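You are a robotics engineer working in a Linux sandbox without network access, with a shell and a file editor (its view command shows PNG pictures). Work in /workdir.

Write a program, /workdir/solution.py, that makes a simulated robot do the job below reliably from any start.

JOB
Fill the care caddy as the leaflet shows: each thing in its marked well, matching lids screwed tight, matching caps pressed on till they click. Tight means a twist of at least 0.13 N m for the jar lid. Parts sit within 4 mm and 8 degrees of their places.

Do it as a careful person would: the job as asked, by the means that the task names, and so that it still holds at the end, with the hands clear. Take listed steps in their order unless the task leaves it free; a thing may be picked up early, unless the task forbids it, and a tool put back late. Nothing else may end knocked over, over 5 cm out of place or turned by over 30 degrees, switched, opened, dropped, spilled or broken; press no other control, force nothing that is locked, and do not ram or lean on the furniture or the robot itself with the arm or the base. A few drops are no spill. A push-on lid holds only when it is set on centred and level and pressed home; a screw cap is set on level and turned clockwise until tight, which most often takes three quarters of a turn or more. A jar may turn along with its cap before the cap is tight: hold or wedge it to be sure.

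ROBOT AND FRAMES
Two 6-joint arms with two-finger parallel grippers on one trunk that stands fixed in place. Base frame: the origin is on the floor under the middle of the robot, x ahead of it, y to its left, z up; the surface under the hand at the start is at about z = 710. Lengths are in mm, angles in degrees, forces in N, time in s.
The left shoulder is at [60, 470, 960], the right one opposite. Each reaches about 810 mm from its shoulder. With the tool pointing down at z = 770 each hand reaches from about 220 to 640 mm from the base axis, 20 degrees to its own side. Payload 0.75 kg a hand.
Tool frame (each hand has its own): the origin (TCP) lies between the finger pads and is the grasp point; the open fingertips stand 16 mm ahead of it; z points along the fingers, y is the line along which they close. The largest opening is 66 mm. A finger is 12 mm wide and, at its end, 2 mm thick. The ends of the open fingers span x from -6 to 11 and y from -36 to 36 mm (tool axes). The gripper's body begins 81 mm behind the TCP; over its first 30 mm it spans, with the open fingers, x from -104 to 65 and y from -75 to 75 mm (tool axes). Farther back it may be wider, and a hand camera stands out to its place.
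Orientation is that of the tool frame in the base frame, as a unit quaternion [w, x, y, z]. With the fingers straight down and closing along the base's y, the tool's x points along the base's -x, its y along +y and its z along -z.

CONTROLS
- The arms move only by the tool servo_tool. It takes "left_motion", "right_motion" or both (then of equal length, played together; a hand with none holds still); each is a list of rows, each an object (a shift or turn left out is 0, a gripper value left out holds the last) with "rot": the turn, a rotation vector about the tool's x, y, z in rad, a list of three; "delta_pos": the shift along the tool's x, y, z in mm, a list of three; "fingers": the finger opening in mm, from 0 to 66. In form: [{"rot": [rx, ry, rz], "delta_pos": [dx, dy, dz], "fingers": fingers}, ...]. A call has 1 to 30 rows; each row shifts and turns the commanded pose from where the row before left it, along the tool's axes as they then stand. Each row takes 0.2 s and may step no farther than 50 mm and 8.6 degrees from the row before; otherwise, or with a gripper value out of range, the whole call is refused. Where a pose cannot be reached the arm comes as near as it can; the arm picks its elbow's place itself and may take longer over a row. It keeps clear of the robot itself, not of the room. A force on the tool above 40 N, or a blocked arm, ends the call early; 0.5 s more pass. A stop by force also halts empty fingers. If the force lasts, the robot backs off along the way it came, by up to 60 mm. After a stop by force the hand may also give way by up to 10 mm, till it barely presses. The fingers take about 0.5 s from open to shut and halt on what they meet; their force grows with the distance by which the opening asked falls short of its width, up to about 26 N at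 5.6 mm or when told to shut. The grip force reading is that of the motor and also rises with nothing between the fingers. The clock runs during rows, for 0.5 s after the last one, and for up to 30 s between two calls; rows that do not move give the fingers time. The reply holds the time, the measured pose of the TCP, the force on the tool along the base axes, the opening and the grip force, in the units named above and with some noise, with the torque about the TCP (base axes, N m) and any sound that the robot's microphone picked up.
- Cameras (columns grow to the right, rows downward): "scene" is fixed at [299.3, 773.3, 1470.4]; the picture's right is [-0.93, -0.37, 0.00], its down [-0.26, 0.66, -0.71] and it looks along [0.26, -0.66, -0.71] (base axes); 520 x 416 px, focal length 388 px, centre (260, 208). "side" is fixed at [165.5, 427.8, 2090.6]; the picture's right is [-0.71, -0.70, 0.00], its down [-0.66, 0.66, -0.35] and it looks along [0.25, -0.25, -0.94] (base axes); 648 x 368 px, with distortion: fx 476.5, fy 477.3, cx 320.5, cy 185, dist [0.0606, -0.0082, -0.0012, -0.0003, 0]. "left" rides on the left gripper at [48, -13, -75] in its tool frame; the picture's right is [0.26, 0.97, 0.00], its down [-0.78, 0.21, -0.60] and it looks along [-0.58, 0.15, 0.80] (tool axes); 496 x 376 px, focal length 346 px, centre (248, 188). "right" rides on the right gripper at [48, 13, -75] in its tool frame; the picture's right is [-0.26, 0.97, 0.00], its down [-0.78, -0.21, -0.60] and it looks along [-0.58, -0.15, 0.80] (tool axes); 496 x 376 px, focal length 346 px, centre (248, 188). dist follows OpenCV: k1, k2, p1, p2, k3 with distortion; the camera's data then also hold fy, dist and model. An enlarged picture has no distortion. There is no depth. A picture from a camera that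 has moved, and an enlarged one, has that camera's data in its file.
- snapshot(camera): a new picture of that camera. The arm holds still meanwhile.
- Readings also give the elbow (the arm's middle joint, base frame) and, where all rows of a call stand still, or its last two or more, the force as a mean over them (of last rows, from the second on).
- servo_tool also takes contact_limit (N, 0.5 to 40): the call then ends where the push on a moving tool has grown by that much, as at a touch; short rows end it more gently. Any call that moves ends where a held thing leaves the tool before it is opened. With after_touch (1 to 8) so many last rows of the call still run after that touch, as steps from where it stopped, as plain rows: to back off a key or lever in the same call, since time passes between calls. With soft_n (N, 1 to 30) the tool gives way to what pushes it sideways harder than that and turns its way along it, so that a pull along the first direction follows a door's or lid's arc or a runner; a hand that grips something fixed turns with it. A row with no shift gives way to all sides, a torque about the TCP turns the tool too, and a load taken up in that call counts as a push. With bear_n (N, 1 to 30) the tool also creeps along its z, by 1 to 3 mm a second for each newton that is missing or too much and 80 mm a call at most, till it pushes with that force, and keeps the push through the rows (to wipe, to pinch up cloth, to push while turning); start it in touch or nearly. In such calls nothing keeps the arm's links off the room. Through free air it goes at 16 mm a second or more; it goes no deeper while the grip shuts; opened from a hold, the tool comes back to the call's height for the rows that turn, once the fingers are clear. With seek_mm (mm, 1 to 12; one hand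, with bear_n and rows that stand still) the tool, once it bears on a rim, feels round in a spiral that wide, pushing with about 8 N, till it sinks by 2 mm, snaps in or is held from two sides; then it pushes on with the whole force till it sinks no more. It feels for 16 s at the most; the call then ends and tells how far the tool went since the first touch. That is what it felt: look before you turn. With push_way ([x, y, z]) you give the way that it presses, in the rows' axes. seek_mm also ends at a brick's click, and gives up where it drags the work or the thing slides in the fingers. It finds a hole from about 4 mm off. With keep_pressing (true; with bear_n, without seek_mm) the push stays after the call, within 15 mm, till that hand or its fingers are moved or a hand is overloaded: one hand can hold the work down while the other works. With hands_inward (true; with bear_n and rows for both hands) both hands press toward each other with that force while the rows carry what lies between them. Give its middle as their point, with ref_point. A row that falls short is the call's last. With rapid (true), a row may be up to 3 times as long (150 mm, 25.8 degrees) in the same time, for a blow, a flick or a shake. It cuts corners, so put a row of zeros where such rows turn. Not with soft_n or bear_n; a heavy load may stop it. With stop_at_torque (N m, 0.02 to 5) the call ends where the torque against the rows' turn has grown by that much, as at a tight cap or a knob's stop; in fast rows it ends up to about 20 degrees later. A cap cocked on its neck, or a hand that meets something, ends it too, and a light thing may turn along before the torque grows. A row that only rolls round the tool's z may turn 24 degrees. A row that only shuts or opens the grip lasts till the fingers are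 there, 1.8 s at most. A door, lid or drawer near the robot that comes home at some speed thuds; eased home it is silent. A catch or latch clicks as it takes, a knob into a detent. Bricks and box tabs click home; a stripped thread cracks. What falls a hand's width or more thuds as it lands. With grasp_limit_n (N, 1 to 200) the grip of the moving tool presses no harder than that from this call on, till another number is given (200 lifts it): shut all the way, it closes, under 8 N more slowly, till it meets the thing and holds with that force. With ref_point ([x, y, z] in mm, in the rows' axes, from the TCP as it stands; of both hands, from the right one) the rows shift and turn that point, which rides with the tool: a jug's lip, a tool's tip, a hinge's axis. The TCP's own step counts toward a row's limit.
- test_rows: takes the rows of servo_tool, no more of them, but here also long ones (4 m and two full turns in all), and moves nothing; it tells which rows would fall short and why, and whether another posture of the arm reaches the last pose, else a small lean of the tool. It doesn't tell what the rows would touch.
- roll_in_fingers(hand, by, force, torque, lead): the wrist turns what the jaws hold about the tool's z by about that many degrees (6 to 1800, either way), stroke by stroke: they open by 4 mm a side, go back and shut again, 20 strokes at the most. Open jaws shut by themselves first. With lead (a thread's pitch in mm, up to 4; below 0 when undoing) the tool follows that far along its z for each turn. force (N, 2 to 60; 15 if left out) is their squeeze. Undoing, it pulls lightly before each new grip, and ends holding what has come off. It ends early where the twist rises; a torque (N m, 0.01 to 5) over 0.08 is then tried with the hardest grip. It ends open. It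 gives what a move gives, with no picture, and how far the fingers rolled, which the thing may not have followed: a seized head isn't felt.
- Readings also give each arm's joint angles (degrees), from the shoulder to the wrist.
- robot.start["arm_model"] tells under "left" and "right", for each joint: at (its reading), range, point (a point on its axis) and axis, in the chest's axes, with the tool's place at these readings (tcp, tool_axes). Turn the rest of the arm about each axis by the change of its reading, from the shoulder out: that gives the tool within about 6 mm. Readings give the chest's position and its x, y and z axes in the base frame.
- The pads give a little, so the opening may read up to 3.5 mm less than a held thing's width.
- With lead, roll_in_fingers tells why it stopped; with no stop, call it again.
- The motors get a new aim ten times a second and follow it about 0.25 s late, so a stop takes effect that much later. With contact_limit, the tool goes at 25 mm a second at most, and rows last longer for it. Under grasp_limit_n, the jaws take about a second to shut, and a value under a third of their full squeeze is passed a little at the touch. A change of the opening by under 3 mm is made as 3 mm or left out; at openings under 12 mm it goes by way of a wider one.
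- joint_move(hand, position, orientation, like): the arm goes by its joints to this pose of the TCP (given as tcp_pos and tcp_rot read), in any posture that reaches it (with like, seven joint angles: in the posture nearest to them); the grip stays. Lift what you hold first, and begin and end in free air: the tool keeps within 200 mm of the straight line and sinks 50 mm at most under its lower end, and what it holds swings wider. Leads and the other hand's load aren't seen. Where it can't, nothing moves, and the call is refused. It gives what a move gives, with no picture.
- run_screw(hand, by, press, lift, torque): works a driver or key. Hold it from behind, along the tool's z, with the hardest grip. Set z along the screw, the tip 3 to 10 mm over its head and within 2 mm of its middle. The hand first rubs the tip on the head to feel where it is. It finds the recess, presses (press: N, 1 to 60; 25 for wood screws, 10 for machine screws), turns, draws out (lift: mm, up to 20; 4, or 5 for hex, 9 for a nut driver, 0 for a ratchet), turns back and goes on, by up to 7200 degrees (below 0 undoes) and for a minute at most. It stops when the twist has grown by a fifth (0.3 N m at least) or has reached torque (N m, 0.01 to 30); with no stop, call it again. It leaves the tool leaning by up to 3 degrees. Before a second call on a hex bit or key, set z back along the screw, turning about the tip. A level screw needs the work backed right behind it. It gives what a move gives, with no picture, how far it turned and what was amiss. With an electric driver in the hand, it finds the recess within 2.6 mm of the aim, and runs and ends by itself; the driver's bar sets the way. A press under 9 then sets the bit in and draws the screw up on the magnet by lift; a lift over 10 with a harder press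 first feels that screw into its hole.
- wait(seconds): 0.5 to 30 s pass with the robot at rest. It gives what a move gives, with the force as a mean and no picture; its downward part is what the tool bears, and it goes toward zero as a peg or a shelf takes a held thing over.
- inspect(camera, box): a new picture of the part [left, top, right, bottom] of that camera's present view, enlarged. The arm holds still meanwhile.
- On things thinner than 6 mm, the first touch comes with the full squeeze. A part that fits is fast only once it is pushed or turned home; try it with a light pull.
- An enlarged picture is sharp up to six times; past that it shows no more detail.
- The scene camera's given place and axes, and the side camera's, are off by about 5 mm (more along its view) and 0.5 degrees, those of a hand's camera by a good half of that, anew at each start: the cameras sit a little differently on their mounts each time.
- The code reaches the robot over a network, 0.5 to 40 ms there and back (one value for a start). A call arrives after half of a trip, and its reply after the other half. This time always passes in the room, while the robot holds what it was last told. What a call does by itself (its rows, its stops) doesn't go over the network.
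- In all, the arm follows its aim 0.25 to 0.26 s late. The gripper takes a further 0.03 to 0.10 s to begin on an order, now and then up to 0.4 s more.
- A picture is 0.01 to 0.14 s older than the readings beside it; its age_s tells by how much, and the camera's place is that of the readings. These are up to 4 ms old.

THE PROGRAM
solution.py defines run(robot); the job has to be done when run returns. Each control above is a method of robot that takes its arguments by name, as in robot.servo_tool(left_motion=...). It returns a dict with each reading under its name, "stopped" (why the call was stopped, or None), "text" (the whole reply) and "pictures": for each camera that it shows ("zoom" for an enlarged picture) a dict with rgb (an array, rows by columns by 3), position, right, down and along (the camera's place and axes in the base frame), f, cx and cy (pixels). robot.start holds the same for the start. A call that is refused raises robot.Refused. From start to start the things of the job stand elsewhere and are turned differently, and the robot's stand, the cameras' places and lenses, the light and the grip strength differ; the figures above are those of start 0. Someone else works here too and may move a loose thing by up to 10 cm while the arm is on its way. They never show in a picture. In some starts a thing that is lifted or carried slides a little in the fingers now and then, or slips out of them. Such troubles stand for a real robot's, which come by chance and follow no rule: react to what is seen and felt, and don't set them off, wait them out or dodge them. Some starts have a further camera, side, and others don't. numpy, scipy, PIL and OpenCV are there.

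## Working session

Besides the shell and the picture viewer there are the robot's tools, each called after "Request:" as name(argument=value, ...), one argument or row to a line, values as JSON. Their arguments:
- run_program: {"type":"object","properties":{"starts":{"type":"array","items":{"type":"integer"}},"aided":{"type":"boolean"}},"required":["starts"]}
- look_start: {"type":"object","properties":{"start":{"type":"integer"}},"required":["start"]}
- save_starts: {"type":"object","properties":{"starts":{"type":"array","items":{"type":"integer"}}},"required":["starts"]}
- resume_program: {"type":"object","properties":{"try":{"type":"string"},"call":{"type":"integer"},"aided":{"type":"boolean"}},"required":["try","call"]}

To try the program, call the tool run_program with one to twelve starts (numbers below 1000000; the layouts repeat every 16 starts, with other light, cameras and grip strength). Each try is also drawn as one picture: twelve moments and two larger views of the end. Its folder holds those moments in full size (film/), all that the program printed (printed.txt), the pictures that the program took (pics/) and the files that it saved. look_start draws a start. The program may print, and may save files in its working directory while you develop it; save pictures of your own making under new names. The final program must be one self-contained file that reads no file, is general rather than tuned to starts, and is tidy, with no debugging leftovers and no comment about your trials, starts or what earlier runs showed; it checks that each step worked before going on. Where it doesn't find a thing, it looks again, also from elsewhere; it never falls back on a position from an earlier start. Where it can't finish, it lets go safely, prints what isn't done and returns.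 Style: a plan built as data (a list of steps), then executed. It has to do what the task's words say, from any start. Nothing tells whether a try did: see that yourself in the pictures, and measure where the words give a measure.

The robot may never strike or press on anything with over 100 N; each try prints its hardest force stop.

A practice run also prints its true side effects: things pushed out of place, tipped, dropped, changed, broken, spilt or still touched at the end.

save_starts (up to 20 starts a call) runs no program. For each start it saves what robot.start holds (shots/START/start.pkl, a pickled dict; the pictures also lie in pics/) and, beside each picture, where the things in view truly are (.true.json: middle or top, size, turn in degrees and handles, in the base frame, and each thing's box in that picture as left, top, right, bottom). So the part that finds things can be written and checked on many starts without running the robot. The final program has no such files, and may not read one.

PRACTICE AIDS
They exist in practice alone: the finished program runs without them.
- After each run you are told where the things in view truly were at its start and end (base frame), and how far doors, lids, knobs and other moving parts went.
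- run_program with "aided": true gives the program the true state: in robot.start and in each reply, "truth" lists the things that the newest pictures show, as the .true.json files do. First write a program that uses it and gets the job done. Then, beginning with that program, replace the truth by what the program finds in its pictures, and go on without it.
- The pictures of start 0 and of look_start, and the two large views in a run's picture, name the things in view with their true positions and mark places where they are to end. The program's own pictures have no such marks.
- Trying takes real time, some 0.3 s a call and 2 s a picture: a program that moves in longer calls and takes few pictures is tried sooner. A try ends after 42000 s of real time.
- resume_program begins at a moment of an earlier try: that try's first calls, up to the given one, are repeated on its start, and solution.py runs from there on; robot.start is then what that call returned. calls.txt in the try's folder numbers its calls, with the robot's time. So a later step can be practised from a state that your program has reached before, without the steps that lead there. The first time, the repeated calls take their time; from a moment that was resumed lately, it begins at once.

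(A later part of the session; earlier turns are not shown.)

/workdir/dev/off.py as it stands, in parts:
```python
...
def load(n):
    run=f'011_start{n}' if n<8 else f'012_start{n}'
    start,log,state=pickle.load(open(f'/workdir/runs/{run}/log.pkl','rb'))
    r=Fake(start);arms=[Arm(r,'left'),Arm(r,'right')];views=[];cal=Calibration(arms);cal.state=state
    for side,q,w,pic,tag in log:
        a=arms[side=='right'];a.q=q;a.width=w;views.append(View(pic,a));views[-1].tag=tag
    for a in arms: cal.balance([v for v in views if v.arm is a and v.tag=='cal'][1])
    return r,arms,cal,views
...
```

```bash
cd /workdir && cat src/5_world.py src/6_plan.py
```

```text
# ---------------------------------------------------------------- what stands where

COMPASS = np.array([rot_z(45 * k)[:2, 0] for k in range(8)]).T


class Thing:
    """A part of the kit; T is its pose, or None while that is not known."""

    def __init__(self, name, part):
        self.name = name
        self.shape, self.colour, self.well, self.host = part
        self.T = None
        self.views = []   # pictures taken since it last moved

    @property
    def middle(self):
        return apply(self.T, self.shape.middle)

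    def paint(self, name):
        return self.colour if name == "own" else name


class World:
    """The mat, the caddy and the parts, and how they are found in pictures."""

    def __init__(self, calibration):
        self.calibration = calibration
        self.things = {name: Thing(name, part) for name, part in PARTS.items()}
        self.mat = None

    @property
    def caddy(self):
        return shifted(self.calibration.caddy, (MAT - CADDY_TOP) * UP)

    def solids(self, but=()):
        """Shape and pose of the caddy and of each part whose place is known."""
        known = [(t.shape, t.T) for t in self.things.values() if t.T is not None and t not in but]
        return known + [(CADDY, self.caddy)]

    def furniture(self):
        return [(shape, self.mat @ T) for shape, T in FURNITURE] if self.mat is not None else []

    def goal(self, thing):
        if thing.host:
            return self.goal(self.things[thing.host]) @ pose(SEAT[thing.shape] * UP)
        return self.calibration.caddy @ pose([*thing.well, -WELL_DEPTH])

    def level(self, points):
        """The height of the top that lies under each point."""
        on_mat = (np.abs(apply(inverse(self.mat), points)[..., :2]) < MAT_HALF).all(-1)
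        on_caddy = (np.abs(apply(inverse(self.caddy), points)[..., :2]) < CADDY.half[:2]).all(-1)
        return np.where(on_caddy, CADDY_TOP, np.where(on_mat, MAT, TABLE))

    def hidden(self, view, points, but=(), margin=1.0):
        """Which points the eye cannot see for other things."""
        covered = np.zeros(len(points), bool)
        way = unit(view.eye - points)
        for shape, T in self.solids(but):
            to = apply(T, shape.middle) - points
            along = np.maximum(np.sum(to * way, 1), 0)
            near = ~covered & (norm(to - along[:, None] * way) < norm(shape.half))
            if near.any():
                back = inverse(T)
                covered[near] = shape.hides(apply(back, points[near]), apply(back, view.eye),
                                            -0.3 if shape is CADDY else margin)
        return covered

    def find_mat(self, views):
        best = (-np.inf, None)
        for turn in np.arange(-2, 2.1, 0.5):
            T, half = pose([500, 50, MAT], rot_z(turn)), np.array([300, 640])
            seen = [view.from_above(view.clear * 255, T, 0.5, half) > 250 for view in views]
            blue = sum(s * (view.from_above(view.likeness("mat"), T, 0.5, half) - 110.0) for view, s in zip(views, seen))
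            votes = np.float32(blue / np.maximum(sum(seen), 1))
            sums = cv2.boxFilter(votes, -1, np.int32(MAT_HALF), anchor=(0, 0), borderType=cv2.BORDER_CONSTANT)
            _, score, _, at = cv2.minMaxLoc(sums)
            if score > best[0]:
                corner = np.array([2 * at[0] - 1 - half[0], half[1] - 2 * at[1] + 1])
                best = (score, T @ pose([*corner + MAT_HALF * [1, -1], 0]))
        self.mat = best[1]

    # Fitting a part's shape to pictures

    def outline(self, thing, T, view):
        """The points of the part's outline that this view shows, with their pixels and normals there."""
        shape = thing.shape
        seen = shape.outline(apply(inverse(T), view.eye))
        points = apply(T, shape.edge_points[seen])
        shown = view.sees(points)
        shown[shown] = ~self.hidden(view, points[shown], [thing])
        seen = seen[shown]
        return (shape.edge_points[seen], shape.edge_lengths[seen],
                *view.across(points[shown], shape.edge_ways[seen] @ T[:3, :3].T))

    def scores(self, thing, T, views, shifts=np.zeros((1, 3))):
        """How well edges and colours bear out the part at pose T, for each shift of it, and how much was seen."""
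        shape, middle = thing.shape, apply(T, thing.shape.middle)
        edge, colour, length, area = np.zeros(len(shifts)), np.zeros(len(shifts)), 0.0, 0.0
        for view in views:
            moves = (view.project(middle + shifts) - view.project(middle))[:, None]
            _, lengths, pixels, normals = self.outline(thing, T, view)
            doubled = np.c_[normals[:, 0] ** 2 - normals[:, 1] ** 2, 2 * normals[:, 0] * normals[:, 1]]
            outward = normals * np.sign(np.sum((pixels - view.project(middle)) * normals, 1))[:, None]
            sides = lengths[:, None] * np.maximum(outward @ COMPASS, 0) ** 4
            along = np.sum(sample(view.grain, pixels + moves)[..., :2] * doubled, 2) @ sides / (sides.sum(0) + 0.1)
            worth = np.minimum(sides.sum(0), 10)
            edge += np.sqrt(np.maximum(along, 0)) @ worth
            length += worth.sum()
            eye = apply(inverse(T), view.eye)
            weight = np.sum(unit(eye - shape.skin) * shape.normals[shape.skin_faces], 1)
            skin = apply(T, shape.skin)
            shown = (weight > 0.2) & (shape.skin_paints != "any") & view.sees(skin)
            shown[shown] = ~shape.hides(shape.skin[shown], eye) & ~self.hidden(view, skin[shown], [thing])
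            weight *= np.where(shape.skin_paints == "own", 1, 0.4)
            for paint in set(shape.skin_paints[shown]):
                these = shown & (shape.skin_paints == paint)
                likeness = view.likeness(thing.paint(paint))
                colour += sample(likeness, view.project(skin[these]) + moves) @ weight[these] / 255
            area += weight[shown].sum()
        return (edge / (length + 3)) ** 2, colour / (area + 5), length / 80

    def fit(self, thing, T, views, prior, reaches=(4, 2.5, 1.5)):
        """Pull the part's outline onto the edges in the views; prior tells how firmly T holds."""
        start = T
        for reach in reaches:
            marks = []
            for view in views:
                points, lengths, pixels, normals = self.outline(thing, T, view)
                if len(points) > 3:
                    scale = view.f / norm(apply(T, thing.shape.middle) - view.eye)
                    offsets, strength = edge_offsets(view, pixels, normals, max(reach * scale, 2))
                    trust = lengths / 12 * strength / (strength + 0.02) / (0.1 + (0.6 / scale) ** 2)
                    marks.append((view, points, normals, pixels + offsets[:, None] * normals, scale, trust))
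            for _ in range(3):
                H, pull = prior.copy(), -prior @ step_between(start, T)
                for view, points, normals, found, scale, trust in marks:
                    miss = np.sum((found - view.project(apply(T, points))) * normals, 1) / scale
                    weight = trust / (1 + (2.5 * miss / reach) ** 2) ** 2
                    J = view.slopes(T, points, normals) / scale
                    H += J.T @ (J * weight[:, None])
                    pull += J.T @ (weight * miss)
                T = nudged(T, np.linalg.solve(H, pull))
        return T

    def resting(self, shape, R, place):
        """The poses in which a part may rest with its middle over the place: flat, or tipped over the mat's edge."""
        place = np.r_[place[:2], MAT]
        flat, here = shape.lying(R, place, max(self.level(place), MAT)), apply(inverse(self.mat), place)
        beyond = np.abs(here[:2]) - MAT_HALF
        k = np.argmax(beyond)
        if beyond[k] < -4 or self.level(place) == CADDY_TOP:
            return [flat]
        out, corners = self.mat[:3, k] * np.sign(here[k]), apply(flat, shape.corners)
        foot = (corners[corners[:, 2] < MAT + 2] - place) @ out + beyond[k]
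        poses = [flat] if beyond[k] < 4 else []
        if foot.min() < 3 and foot.max() > 10:
            tip, rise = 0.0, apply(flat, shape.middle)[2] - MAT
            for _ in range(4):
                tip = math.atan2(MAT - TABLE, max(foot.max() * math.cos(tip) - rise * math.sin(tip), 0.8 * np.ptp(foot) / 2))
            poses.append(shape.lying(rot(np.cross(UP, out) * tip) @ R, place, TABLE))
        if foot.min() > -3 or not poses:
            poses.append(shape.lying(R, place, TABLE))
        return poses

    def settle(self, thing, R, place, views):
        """The best score and pose of a part that rests near the place with about these axes."""
        best = (0.0, None)
        for T in self.resting(thing.shape, R, place):
            tipped = angle_between(T[2, :3], R[2]) > 1
            T = self.fit(thing, T, views, firmness(T, [8, 8, 0.7], [2 if tipped else 0.2] * 2 + [12]))
            score = self.score(thing, T, views)
            if score > best[0]:
                best = (score, T)
        return best

    def seeds(self, thing, paint, views, height, around, radius):
        """Free places over which the paint stands out at that height in most views."""
        T, half = pose([*around[:2], height]), np.broadcast_to(radius, 2)
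        rows, columns = np.indices(half[::-1])
        places = apply(T, np.stack([2 * columns - half[0], half[1] - 2 * rows, 0 * rows], -1))
        votes, voters = 0.0, 0.2
        for view in views:
            steep = 1 / (1 + ((places[0, :, 0] - view.eye[0]) ** 2 + (places[:, :1, 1] - view.eye[1]) ** 2)
                         / (view.eye[2] - height) ** 2) ** 2
            weight = np.float32(steep) * (view.from_above(view.clear * 255, T, 0.5, half) > 250)
            votes = votes + weight * view.from_above(view.likeness(paint) * view.standout, T, 0.5, half)
            voters = voters + weight
        free = self.in_reach(places)
        for shape, S in self.solids([thing]) + self.furniture()[1:]:
            middle = apply(S, shape.middle)
            near = norm((places - middle)[..., :2]) < norm(shape.half)
            free[near] &= shape.distance(apply(inverse(S), places[near] + UP * (middle[2] - height))) > 2
        votes = cv2.GaussianBlur(np.float32(votes / voters * free), (0, 0), 0.3 * thing.shape.half[:2].mean())
        peaks = free & (votes == cv2.dilate(votes, np.ones((13, 13)))) & (votes > max(10, 0.3 * votes.max()))
        return places[peaks][np.argsort(-votes[peaks])][:12 if paint in ("black", "dull") else 4]

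    def in_reach(self, places):
        x, y, _ = np.moveaxis(apply(inverse(self.mat), places), -1, 0)
        return (x < MAT_HALF[0] + 45) & (np.abs(y) < MAT_HALF[1] + 150) & (places[..., 0] > 180)

    def search(self, thing, views, around, radius, ways):
        """The best score and pose of the part within the radius, lying in one of these ways."""
        shape, guesses = thing.shape, []
        steps = np.linspace(-1, 1, 19) * max(12, 0.55 * shape.half[0])
        grid = np.array([(x, y, 0) for x in steps for y in steps])
        for (rest, period), (paint, patch) in product(ways, shape.patches.items()):
            height = apply(shape.lying(rest, (0, 0), MAT - 2), patch)[2]
            for seed in self.seeds(thing, thing.paint(paint), views, height, around, radius):
                near = self.best_views(views, seed, 3)
                for yaw in range(0, max(period, 1), 15):
                    R = rot_z(yaw) @ rest
                    T = shape.lying(R, seed + R @ (shape.middle - patch), self.level(seed))
                    edge, colour, _ = self.scores(thing, T, near, grid)
                    score = (edge + 0.05) * colour
                    guesses.append((score.max(), R, apply(T, shape.middle) + grid[score.argmax()]))
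        guesses.sort(key=lambda guess: -guess[0])
        fits = [self.settle(thing, R, middle, self.best_views(views, middle, 6)) for _, R, middle in guesses[:4]]
        return max([(0.0, None), *fits], key=lambda fit: fit[0])

    def score(self, thing, T, views):
        edge, colour, _ = self.scores(thing, T, views)
        self.last = (edge[0], colour[0])
        return max(edge[0], 0) * colour[0]

    @staticmethod
    def best_views(views, point, count):
        """The views that show most of the space around the point, the nearer the better."""
        cloud = point + 20 * np.r_[np.eye(3), -np.eye(3)]
        worth = [view.sees(cloud).mean() ** 3 * unit(view.eye - point)[2] / norm(view.eye - point) for view in views]
        return [views[k] for k in np.argsort(worth)[::-1][:count] if worth[k] > 0.25 * max(worth)]


def firmness(T, shift, turn, axes=np.eye(3), pivot=np.zeros(3)):
    """Weights that hold pose T within these shifts (mm) of its pivot and turns (degrees) about the axes."""
    own = np.kron(np.eye(2), axes.T @ T[:3, :3])
    own[:3, 3:] = own[:3, :3] @ np.cross(np.eye(3), pivot).T
    return own.T @ np.diag(1 / np.r_[shift, np.radians(turn)] ** 2) @ own
# ---------------------------------------------------------------- choosing grasps

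class Relief:
    """The height of everything on the table, as maps in which things are widened by several margins."""

    MARGINS = (1, 2, 4, 7, 11)
    CORNER, SIZE, FLOOR = np.array([0, -800]), np.array([950, 1750]), 700

    def __init__(self, world, but=()):
        bands = []
        for shape, T in world.furniture() + world.solids(but):
            rings = apply(T, shape.corners).reshape(len(shape.rings), -1, 3)
            for band in np.concatenate([rings[:-1], rings[1:]], 1):
                hull = cv2.convexHull(np.int32(np.round(band[:, :2] - self.CORNER)))
                bands.append((round(band[:, 2].max() - self.FLOOR), hull))
        self.maps = np.full((len(self.MARGINS), *self.SIZE[::-1]), TABLE - self.FLOOR, np.uint16)
        for height, hull in sorted(bands, key=lambda band: band[0]):
            for heights, margin in zip(self.maps, self.MARGINS):
                cv2.fillConvexPoly(heights, hull, height)
                cv2.polylines(heights, [hull], True, height, 2 * margin)

    def clearance(self, poses, points, above=2.0):
        """For each pose, the widest margin that its points keep sideways from all they are not above."""
        P = points @ np.swapaxes(poses[..., :3, :3], -1, -2) + poses[..., None, :3, 3]
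        x, y = np.moveaxis(np.clip(np.int32(P[..., :2] - self.CORNER + 0.5), 0, self.SIZE - 1), -1, 0)
        clear = (self.maps[:, y, x] + (self.FLOOR + above) < P[..., 2]).all(-1)
        return np.r_[0, self.MARGINS][clear.sum(0)]

    def free_spots(self, radius):
        """Flat free places for setting a part down, spread over the space that both hands reach."""
        heights = self.maps[0, ::4, ::4] + self.FLOOR
        room = sum(4 * cv2.distanceTransform(np.uint8(heights == level), cv2.DIST_L2, 5) for level in (TABLE, MAT))
        y, x = 4 * np.indices(heights.shape) + self.CORNER[::-1, None, None]
        spots = set()
        for anchor in [(260, 0), (320, 0), (380, 0), *product((260, 330), (-70, 70)), *product((330,), (-170, 170, -300, 300))]:
            worth = np.minimum(room, radius + 45) - 0.5 * np.hypot(x - anchor[0], y - anchor[1])
            k = np.argmax(np.where((room > radius + 8) & (x > 235) & (x < 520), worth, -np.inf))
            spots.add((x.flat[k], y.flat[k], heights.flat[k]))
        return sorted(spots)


PAD = np.array([3.3, 0.0, 8.0])   # the middle of the pads, in the tool frame
CLOSING = {"x": rot_z(90), "y": np.eye(3), "z": rot_x(90), "Z": rot_x(-90)}
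Grasp = namedtuple("Grasp", "tool width cost")   # the tool's pose in the part's frame, and the part's width there
Hop = namedtuple("Hop", "arm grasp start opening target")


def grasps_of(shape):
    return [Grasp(pose(point, CLOSING[axis] @ rot_y(angle)) @ pose(-PAD), width, 0.15 * rank)
            for rank, (axis, point, width) in enumerate(shape.grips) for angle in range(0, 360, 5)]


def lean_of(tool):
    return np.degrees(np.arctan2(-tool[..., 2, 0], -tool[..., 2, 2]))


class Planner:
    """Finds the next hop that takes a part toward a target: straight there, or by way of a free spot."""

    HOP_COST, BACK = 4.0, 60.0

    def __init__(self, world, arms, thing):
        self.world, self.arms, self.thing, self.shape = world, arms, thing, thing.shape
        self.relief = Relief(world, [thing, world.things.get(thing.host)])
        self.grasps = grasps_of(self.shape)

    def costs(self, arm, T, grasps, gaps):
        """For each grasp of the part at pose T: its least cost, and the part's spin and the opening for it."""
        tools = T @ self.shape.spins[:, None] @ np.array([grasp.tool for grasp in grasps])
        lean, slant = lean_of(tools), np.abs(tools[..., 2, 1])
        cost, opening = np.full(lean.shape, np.inf), np.zeros(lean.shape)
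        spin, which = np.nonzero((lean > -47) & (lean < 63) & (slant < 0.45))
        tools = tools[spin, which]
        back = tools[:, None] @ np.array([pose(-self.BACK * share * UP) for share in (0, 0.3, 0.6, 1)])
        raised = tools + (pose(45 * UP) - np.eye(4))
        q, room = arm.joints_for(np.stack([tools, back[:, -1], raised], 1))
        smooth = np.ptp(q, axis=1).max(1) < 45
        base = (np.array([grasp.cost for grasp in grasps])[which] + 3 * slant[spin, which]
                + (lean[spin, which] / (25 if self.shape is LID else 45)) ** 2
                + 6 / np.maximum(room.min(1), 0.1) + (q[:, 0, 3] / 70) ** 2 + (q[:, 0, 5] / 170) ** 2)
        widths = np.array([grasp.width for grasp in grasps])[which]
        usable = smooth & (room.min(1) > 2)
        for width, gap in product(set(widths[usable]), gaps):
            these = usable & (widths == width)
            wide = min(width + 2 * gap, OPEN)
            margin = np.minimum(self.relief.clearance(back[these], hand_points(wide)).min(1), (wide - width) / 2)
            total = np.where(margin > 0, base[these] + 6 / np.maximum(margin, 1) ** 1.3, np.inf)
            at = spin[these], which[these]
            opening[at] = np.where(total < cost[at], wide, opening[at])
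            cost[at] = np.minimum(cost[at], total)
        best, every = cost.argmin(0), np.arange(len(grasps))
        return cost[best, every], best, opening[best, every]

    def table(self, T, gaps):
        """The costs of all grasps, for one arm after the other."""
        return [np.concatenate(x) for x in zip(*(self.costs(arm, T, self.grasps, gaps) for arm in self.arms))]

    def stops(self, ways):
        """Poses in which the part may be set down on its way, with what each costs."""
        spots = self.relief.free_spots(norm(self.shape.half[:2]) if len(ways) == 1 else norm(self.shape.half))
        return [(self.shape.lying(rot_z(yaw) @ rest, spot, spot[2]), 0.0 if rest[2, 2] > 0.9 else 1.0)
                for spot in spots for rest, period in ways for yaw in range(0, max(period, 1), 30)]

    def next_hop(self, goal):
        """The first hop of the cheapest way from where the part is to the goal."""
        T = self.thing.T
        picking, spins, openings = self.table(T, (10, 6, 3.5))
        placing = self.table(goal, (3.5,))[0]
        targets, onward = [goal], placing[None]
        if (picking + placing).min() > 2 * self.HOP_COST:
            ways = self.shape.rests()
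            stops = self.stops(ways[:1] if T[2, 2] > 0.7 else ways[:2 if len(ways) == 3 else 3])
            there = np.array([self.table(S, (7,))[0] + extra for S, extra in stops])
            targets += [S for S, _ in stops]
            for _ in range(3):
                remaining = self.HOP_COST + (there + onward.min(0)).min(1)
                onward = np.r_[placing[None], there + remaining[:, None]]
        total = picking + onward
        if np.isinf(total.min()):
            return None
        target, k = np.unravel_index(total.argmin(), total.shape)
        arm, grasp = self.arms[k // len(self.grasps)], self.grasps[k % len(self.grasps)]
        self.total = total.min()  #dbg
        return Hop(arm, grasp, T @ self.shape.spins[spins[k]], openings[k], targets[target])

    def aimed(self, arm, grasp, T):
        """The best of the poses like T for setting the part down with this grasp, and its cost."""
        cost, spin, _ = self.costs(arm, T, [grasp], (3.5,))
        return T @ self.shape.spins[spin[0]], cost[0]
```

```bash
cd /workdir && for f in dev/build.py dev/hooks.py dev/e2.py dev/off.py dev/t14.py dev/t17.py dev/mont.py dev/tt.py; do echo "### $f"; cat $f; done
```

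```text
### dev/build.py
import glob,sys,shutil
s='\n\n'.join(open(f).read().rstrip('\n')+'\n' for f in sorted(glob.glob('/workdir/src/*.py')))
open('/workdir/dev/sol.py','w').write(s)
if sys.argv[1:]==['final']: open('/workdir/solution.py','w').write(''.join(l for l in s.splitlines(True) if not l.rstrip().endswith('#dbg')))
elif sys.argv[1:]: open('/workdir/solution.py','w').write(s+'\n\n'+open('/workdir/dev/hooks.py').read()+'\n\n'+open(sys.argv[1]).read())
print(len(s.splitlines()),'lines')
### dev/hooks.py
import pickle, time
np.set_printoptions(precision=2, suppress=True, linewidth=170)
### dev/e2.py
PARK=lambda a: pose([230,-480*a.sign,990],pointing(0,0))
def aims(arm,point,distances,leans,swings):
    base=heading(np.asarray(point)-arm.shoulder)
    for d in distances:
        p=apply(arm.mount,d*unit([0,-0.17,1]))
        for lean in leans:
            for swing in swings:
                R=pointing(base+swing,lean);T=pose(point-R@p,R)
                if T[2,3]>860 and T[0,3]<570:
                    q=arm.solve(T,5)
                    if q is not None and q[2]>30: yield q
def run(robot):
    arms=[Arm(robot,'left'),Arm(robot,'right')];log=[];t0=time.time();cal=Calibration(arms);nohide=lambda P:np.zeros(len(P),bool)
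    def jmove(a,q): a.go([a.q+(q-a.q)*k/8 for k in range(1,9)],pace=35)
    def look(a,q,tag):
        jmove(a,q);a.rest();p=robot.snapshot(camera=a.side)['pictures'][a.side];log.append((a.side,a.q,a.width,p,tag));return View(p,a)
    def park(a): jmove(a,a.solve(PARK(a)))
    for a in arms: park(a)
    out=[]
    for a in arms:
        if cal.place is None:
            best=(0,)
            for y in (50,-70,170):
                v=look(a,next(aims(a,[500,y,CADDY_TOP],[350],range(-20,30,5),[0])),'find')
                s,T=cal.top.search(v,pose([510,y,CADDY_TOP]),160,range(0,360,6))
                if s>best[0]: best=(s,T,v)
                if s>200: break
            cal.restart(best[1]);out.append((round(best[0]),cal.update(best[2],nohide)))
        for k in range(8):
            cands=[q for u in ([0] if k<2 else [-80,80]) for q in aims(a,apply(cal.caddy,[u,0,0]),[350,410] if k<2 else [200,270,340],range(-25,41,10),[0] if k==0 else range(-60,61,20))]
            def gain(q):
                v=View.__new__(View);v.arm=a;v.q=q;v.T=a.tool_at(q)@a.mount;v.eye=v.T[:3,3]
                J,S=cal.slopes(v)
                if unit(v.eye-cal.caddy[:3,3])[2]<0.55: return -1e9
                return np.linalg.slogdet(J@cal.P@J.T+S)[1]-np.linalg.slogdet(S)[1] if k else v.eye[2]
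            q=max(cands,key=gain);v=look(a,q,'cal');ok=cal.update(v,nohide);out.append((int(ok),*np.round(cal.last[1:]).astype(int).tolist()))
        s=-a.sign
        for j,y in enumerate([0,150,300,450,600] if a.side=='left' else [-50,-200,-350,-480]):
            for x in ([280,440,590] if j%2 else [590,440,280]):
                q=next(aims(a,[x,y,MAT],[370,340],range(-25,30,5),[0,20,-20]),None)
                if q is None: out.append(('no',x,y));continue
                v=look(a,q,'survey');cal.update(v,nohide)
        park(a)
    pickle.dump(({k:v for k,v in robot.start.items()},log,cal.state),open('log.pkl','wb'));print(round(time.time()-t0),cal.place)
    open('out.txt','w').write(repr(out)+'\n'+repr(cal.state)+repr(np.sqrt(np.diag(cal.P))))
### dev/off.py
import sys,pickle,time,json,glob,os
sys.path.insert(0,'/workdir/dev')
from sol import *
from mont import mont
np.set_printoptions(precision=2, suppress=True, linewidth=170)
class Fake:
    def __init__(s,start): s.start=start
def load(n):
    run=f'011_start{n}' if n<8 else f'012_start{n}'
    start,log,state=pickle.load(open(f'/workdir/runs/{run}/log.pkl','rb'))
    r=Fake(start);arms=[Arm(r,'left'),Arm(r,'right')];views=[];cal=Calibration(arms);cal.state=state
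    for side,q,w,pic,tag in log:
        a=arms[side=='right'];a.q=q;a.width=w;views.append(View(pic,a));views[-1].tag=tag
    for a in arms: cal.balance([v for v in views if v.arm is a and v.tag=='cal'][1])
    return r,arms,cal,views
def truth(n):
    out={}
    for f in sorted(glob.glob(f'/workdir/shots/{n}/pics/*.true.json')):
        for t in json.load(open(f))['things']:
            out[(t['name'],tuple(t.get('centre',t.get('top'))))]=t
    return list(out.values())
### dev/t14.py
from off import *
ORDER=[n for k in ('bottle','jar','lid','cap','red','blue','medium','soft','eraser','white','stiff','black') for n in PARTS if k in n.split()]
def crop(w,t,v,size=130):
    pts,_,px,_=w.outline(t,t.T,v);m=v.project(t.middle);h=max(20,np.abs(px-m).max()+6) if len(px) else 50;k=size/2/h
    A=np.array([[k,0,size/2-k*m[0]],[0,k,size/2-k*m[1]]]);im=cv2.warpAffine(v.rgb[...,::-1],A,(size,size),flags=cv2.INTER_CUBIC)
    im=(255*(im/255.)**.75).astype(np.uint8)
    for p in ((px-m)*k+size/2)[::2]: cv2.circle(im,np.int32(np.round(p)),0,(0,255,255),-1)
    return im
if __name__=='__main__':
  ims=[]
  for n in map(int,sys.argv[1:]):
    r,arms,cal,views=load(n);w=World(cal);t0=time.time();w.find_mat([v for v in views if v.tag=='survey'])
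    tr=truth(n);c=[t for t in tr if 'caddy' in t['name']][0]
    M=inverse(cal.caddy@inverse(pose([*c['centre'][:2],744],rot_z(c['yaw']))))
    print('start',n,'mat',(M@w.mat)[:2,3],round(heading((M@w.mat)[:3,0]),1),round(time.time()-t0,1));out=[]
    for name in ORDER:
        t=w.things[name];t0=time.time()
        s,T=w.search(t,views,(450,70),(260,620),t.shape.rests()[:1])
        if s<0.3:
            s2,T2=w.search(t,views,(450,70),(260,620),t.shape.rests()[1:2])
            if s2>s: s,T=s2,T2
        if T is None: out.append(name+' NONE');ims.append(np.zeros((130,130,3),np.uint8));continue
        t.T=T;vs=w.best_views(views,t.middle,6);w.score(t,T,vs);m=apply(M,t.middle)
        c=[x for x in tr if x['name'].split()[-1]==name.split()[-1] and norm(np.array(x['centre'])-m)<30]
        tilt=angle_between(T[:3,2],UP)
        e=f" d{norm(np.array(c[0]['centre'])-m):.1f} t{tilt:.0f}/{c[0]['tilt']}" if c else f' t{tilt:.0f}'
        if s<0.36 or (c and norm(np.array(c[0]['centre'])-m)>3.5) or (c and abs(tilt-c[0]['tilt'])>2.5) or (not c and (tilt>2 or t.host is None)): out.append(f"{name[:3]}{name.split()[-1][:3]} {w.last[0]:.2f}*{w.last[1]:.2f}{e} {time.time()-t0:.1f}s")
        ims.append(crop(w,t,vs[0]))
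    print('; '.join(out))
    pickle.dump(({k:t.T for k,t in w.things.items()},w.mat),open(f'/workdir/dev/found{n}.pkl','wb'))
  mont(ims,20,f'/workdir/v/a{sys.argv[1]}.png',.6)
### dev/t17.py
from off import *
for n in map(int,sys.argv[1:]):
    r,arms,cal,views=load(n);w=World(cal);F,w.mat=pickle.load(open(f'found{n}.pkl','rb'))
    for k,T in F.items(): w.things[k].T=T
    out=[];t0=time.time();hops=0
    for name,t in w.things.items():
        goal=w.goal(t);d=[]
        for i in range(6):
            p=Planner(w,arms,t);h=p.next_hop(goal)
            if h is None: d.append('NONE');t.T=goal;break
            T,c=p.aimed(h.arm,h.grasp,h.target);hops+=1
            if i==0: tot=p.total
            d.append(f"{h.arm.side[0]}{lean_of(h.start@h.grasp.tool):.0f}"+('' if abs(lean_of(h.start@h.grasp.tool)-lean_of(T@h.grasp.tool))<3 else f">{lean_of(T@h.grasp.tool):.0f}")+('' if h.opening-h.grasp.width>15 else f'g{(h.opening-h.grasp.width)/2:.0f}'))
            t.T=T
            if h.target is goal: break
        out.append(f"{name[:2]}{name.split()[-1][0]}:{','.join(d)}"+(f'[{tot:.0f}]' if tot>6*len(d)+2 else ''))
    print(n,hops,f'{time.time()-t0:.0f}s',' '.join(out))
### dev/mont.py
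import sys,cv2,numpy as np
def mont(ims,cols,out,scale=1):
    ims=[cv2.imread(i) if isinstance(i,str) else i for i in ims]
    ims=[i for i in ims if i is not None]
    ims=[cv2.resize(i,None,fx=scale,fy=scale,interpolation=cv2.INTER_CUBIC if scale>1 else cv2.INTER_AREA) for i in ims]
    h=max(i.shape[0] for i in ims);w=max(i.shape[1] for i in ims)
    rows=(len(ims)+cols-1)//cols
    M=np.zeros((rows*h,cols*w,3),np.uint8)
    for k,i in enumerate(ims):
        M[k//cols*h:k//cols*h+i.shape[0],k%cols*w:k%cols*w+i.shape[1]]=i
    cv2.imwrite(out,M)
if __name__=='__main__':
    mont(sys.argv[4:],int(sys.argv[2]),sys.argv[1],float(sys.argv[3]))
### dev/tt.py
import json,glob,sys,pickle
def truth(s):
    out={}
    for f in sorted(glob.glob(f'shots/{s}/pics/*.true.json')):
        for t in json.load(open(f))['things']:
            out[(t['name'],tuple(t.get('centre',t.get('top'))))]=t
    return list(out.values())
if __name__=='__main__':
  for s in sys.argv[1:]:
    d=pickle.load(open(f'shots/{s}/start.pkl','rb'))
    print('---',s,list(d['pictures']),d['pictures']['scene']['position'],d['left_tcp_pos'],d['right_tcp_pos'],d['chest position'])
    print('; '.join(f"{t['name'].split()[0][:5]}{t['name'].split()[-1][:3]} {[int(c) for c in t['centre']]} y{t['yaw']:.0f}"+(f" T{t['tilt']}" if t['tilt'] else '') for t in sorted(truth(s),key=lambda t:t['name'])))
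```

View /workdir/start0/pics/000_scene.png

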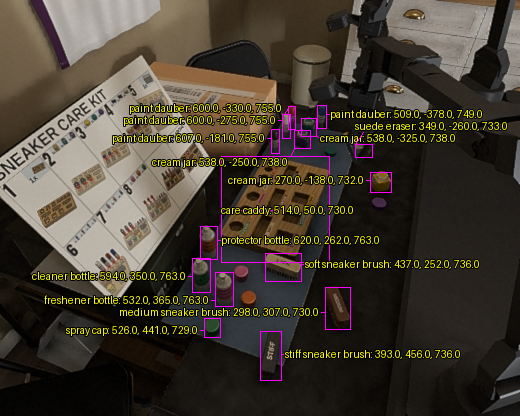

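```bash
cd /workdir && df -h . | tail -1 && du -sh runs dev shots v && rm -f dev/ba.pkl dev/top.npy && ls runs/011_start0 && head -5 runs/011_start0/calls.txt && tail -3 runs/011_start0/calls.txt && ls runs/011_start0/pics | head -5 && python3 - <<'E'
import json
print(json.load(open('shots/0/pics/000_scene.true.json'))['things'][:3])
E
```

```text
/dev/vda        252G  2.6G   79G   4% /
1.1G	runs
133M	dev
58M	shots
11M	v
calls.txt
film
film.png
log.pkl
out.txt
pics
printed.txt
solution.py
1 3.6 s servo_tool
2 6.7 s servo_tool
3 10.7 s servo_tool
4 11.7 s wait
5 11.7 s snapshot
134 194.3 s wait
135 194.3 s snapshot
136 198.0 s servo_tool
000_left.json
000_left.png
000_right.json
000_right.png
000_scene.json
[{'name': 'care caddy', 'centre': [514.0, 50.0, 730.0], 'size': [336.0, 196.0, 28.0], 'yaw': -90.0, 'tilt': 0, 'foot_top_z': [716.0, 744.0], 'box': [221, 156, 329, 262]}, {'name': 'cleaner bottle', 'centre': [594.0, 350.0, 763.0], 'size': [34.0, 34.0, 94.0], 'yaw': -90.0, 'tilt': 0, 'foot_top_z': [716.0, 810.0], 'box': [192, 258, 210, 292]}, {'name': 'protector bottle', 'centre': [620.0, 262.0, 763.0], 'size': [34.0, 34.0, 94.0], 'yaw': -124.0, 'tilt': 0, 'foot_top_z': [716.0, 810.0], 'box': [200, 226, 217, 259]}]
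```

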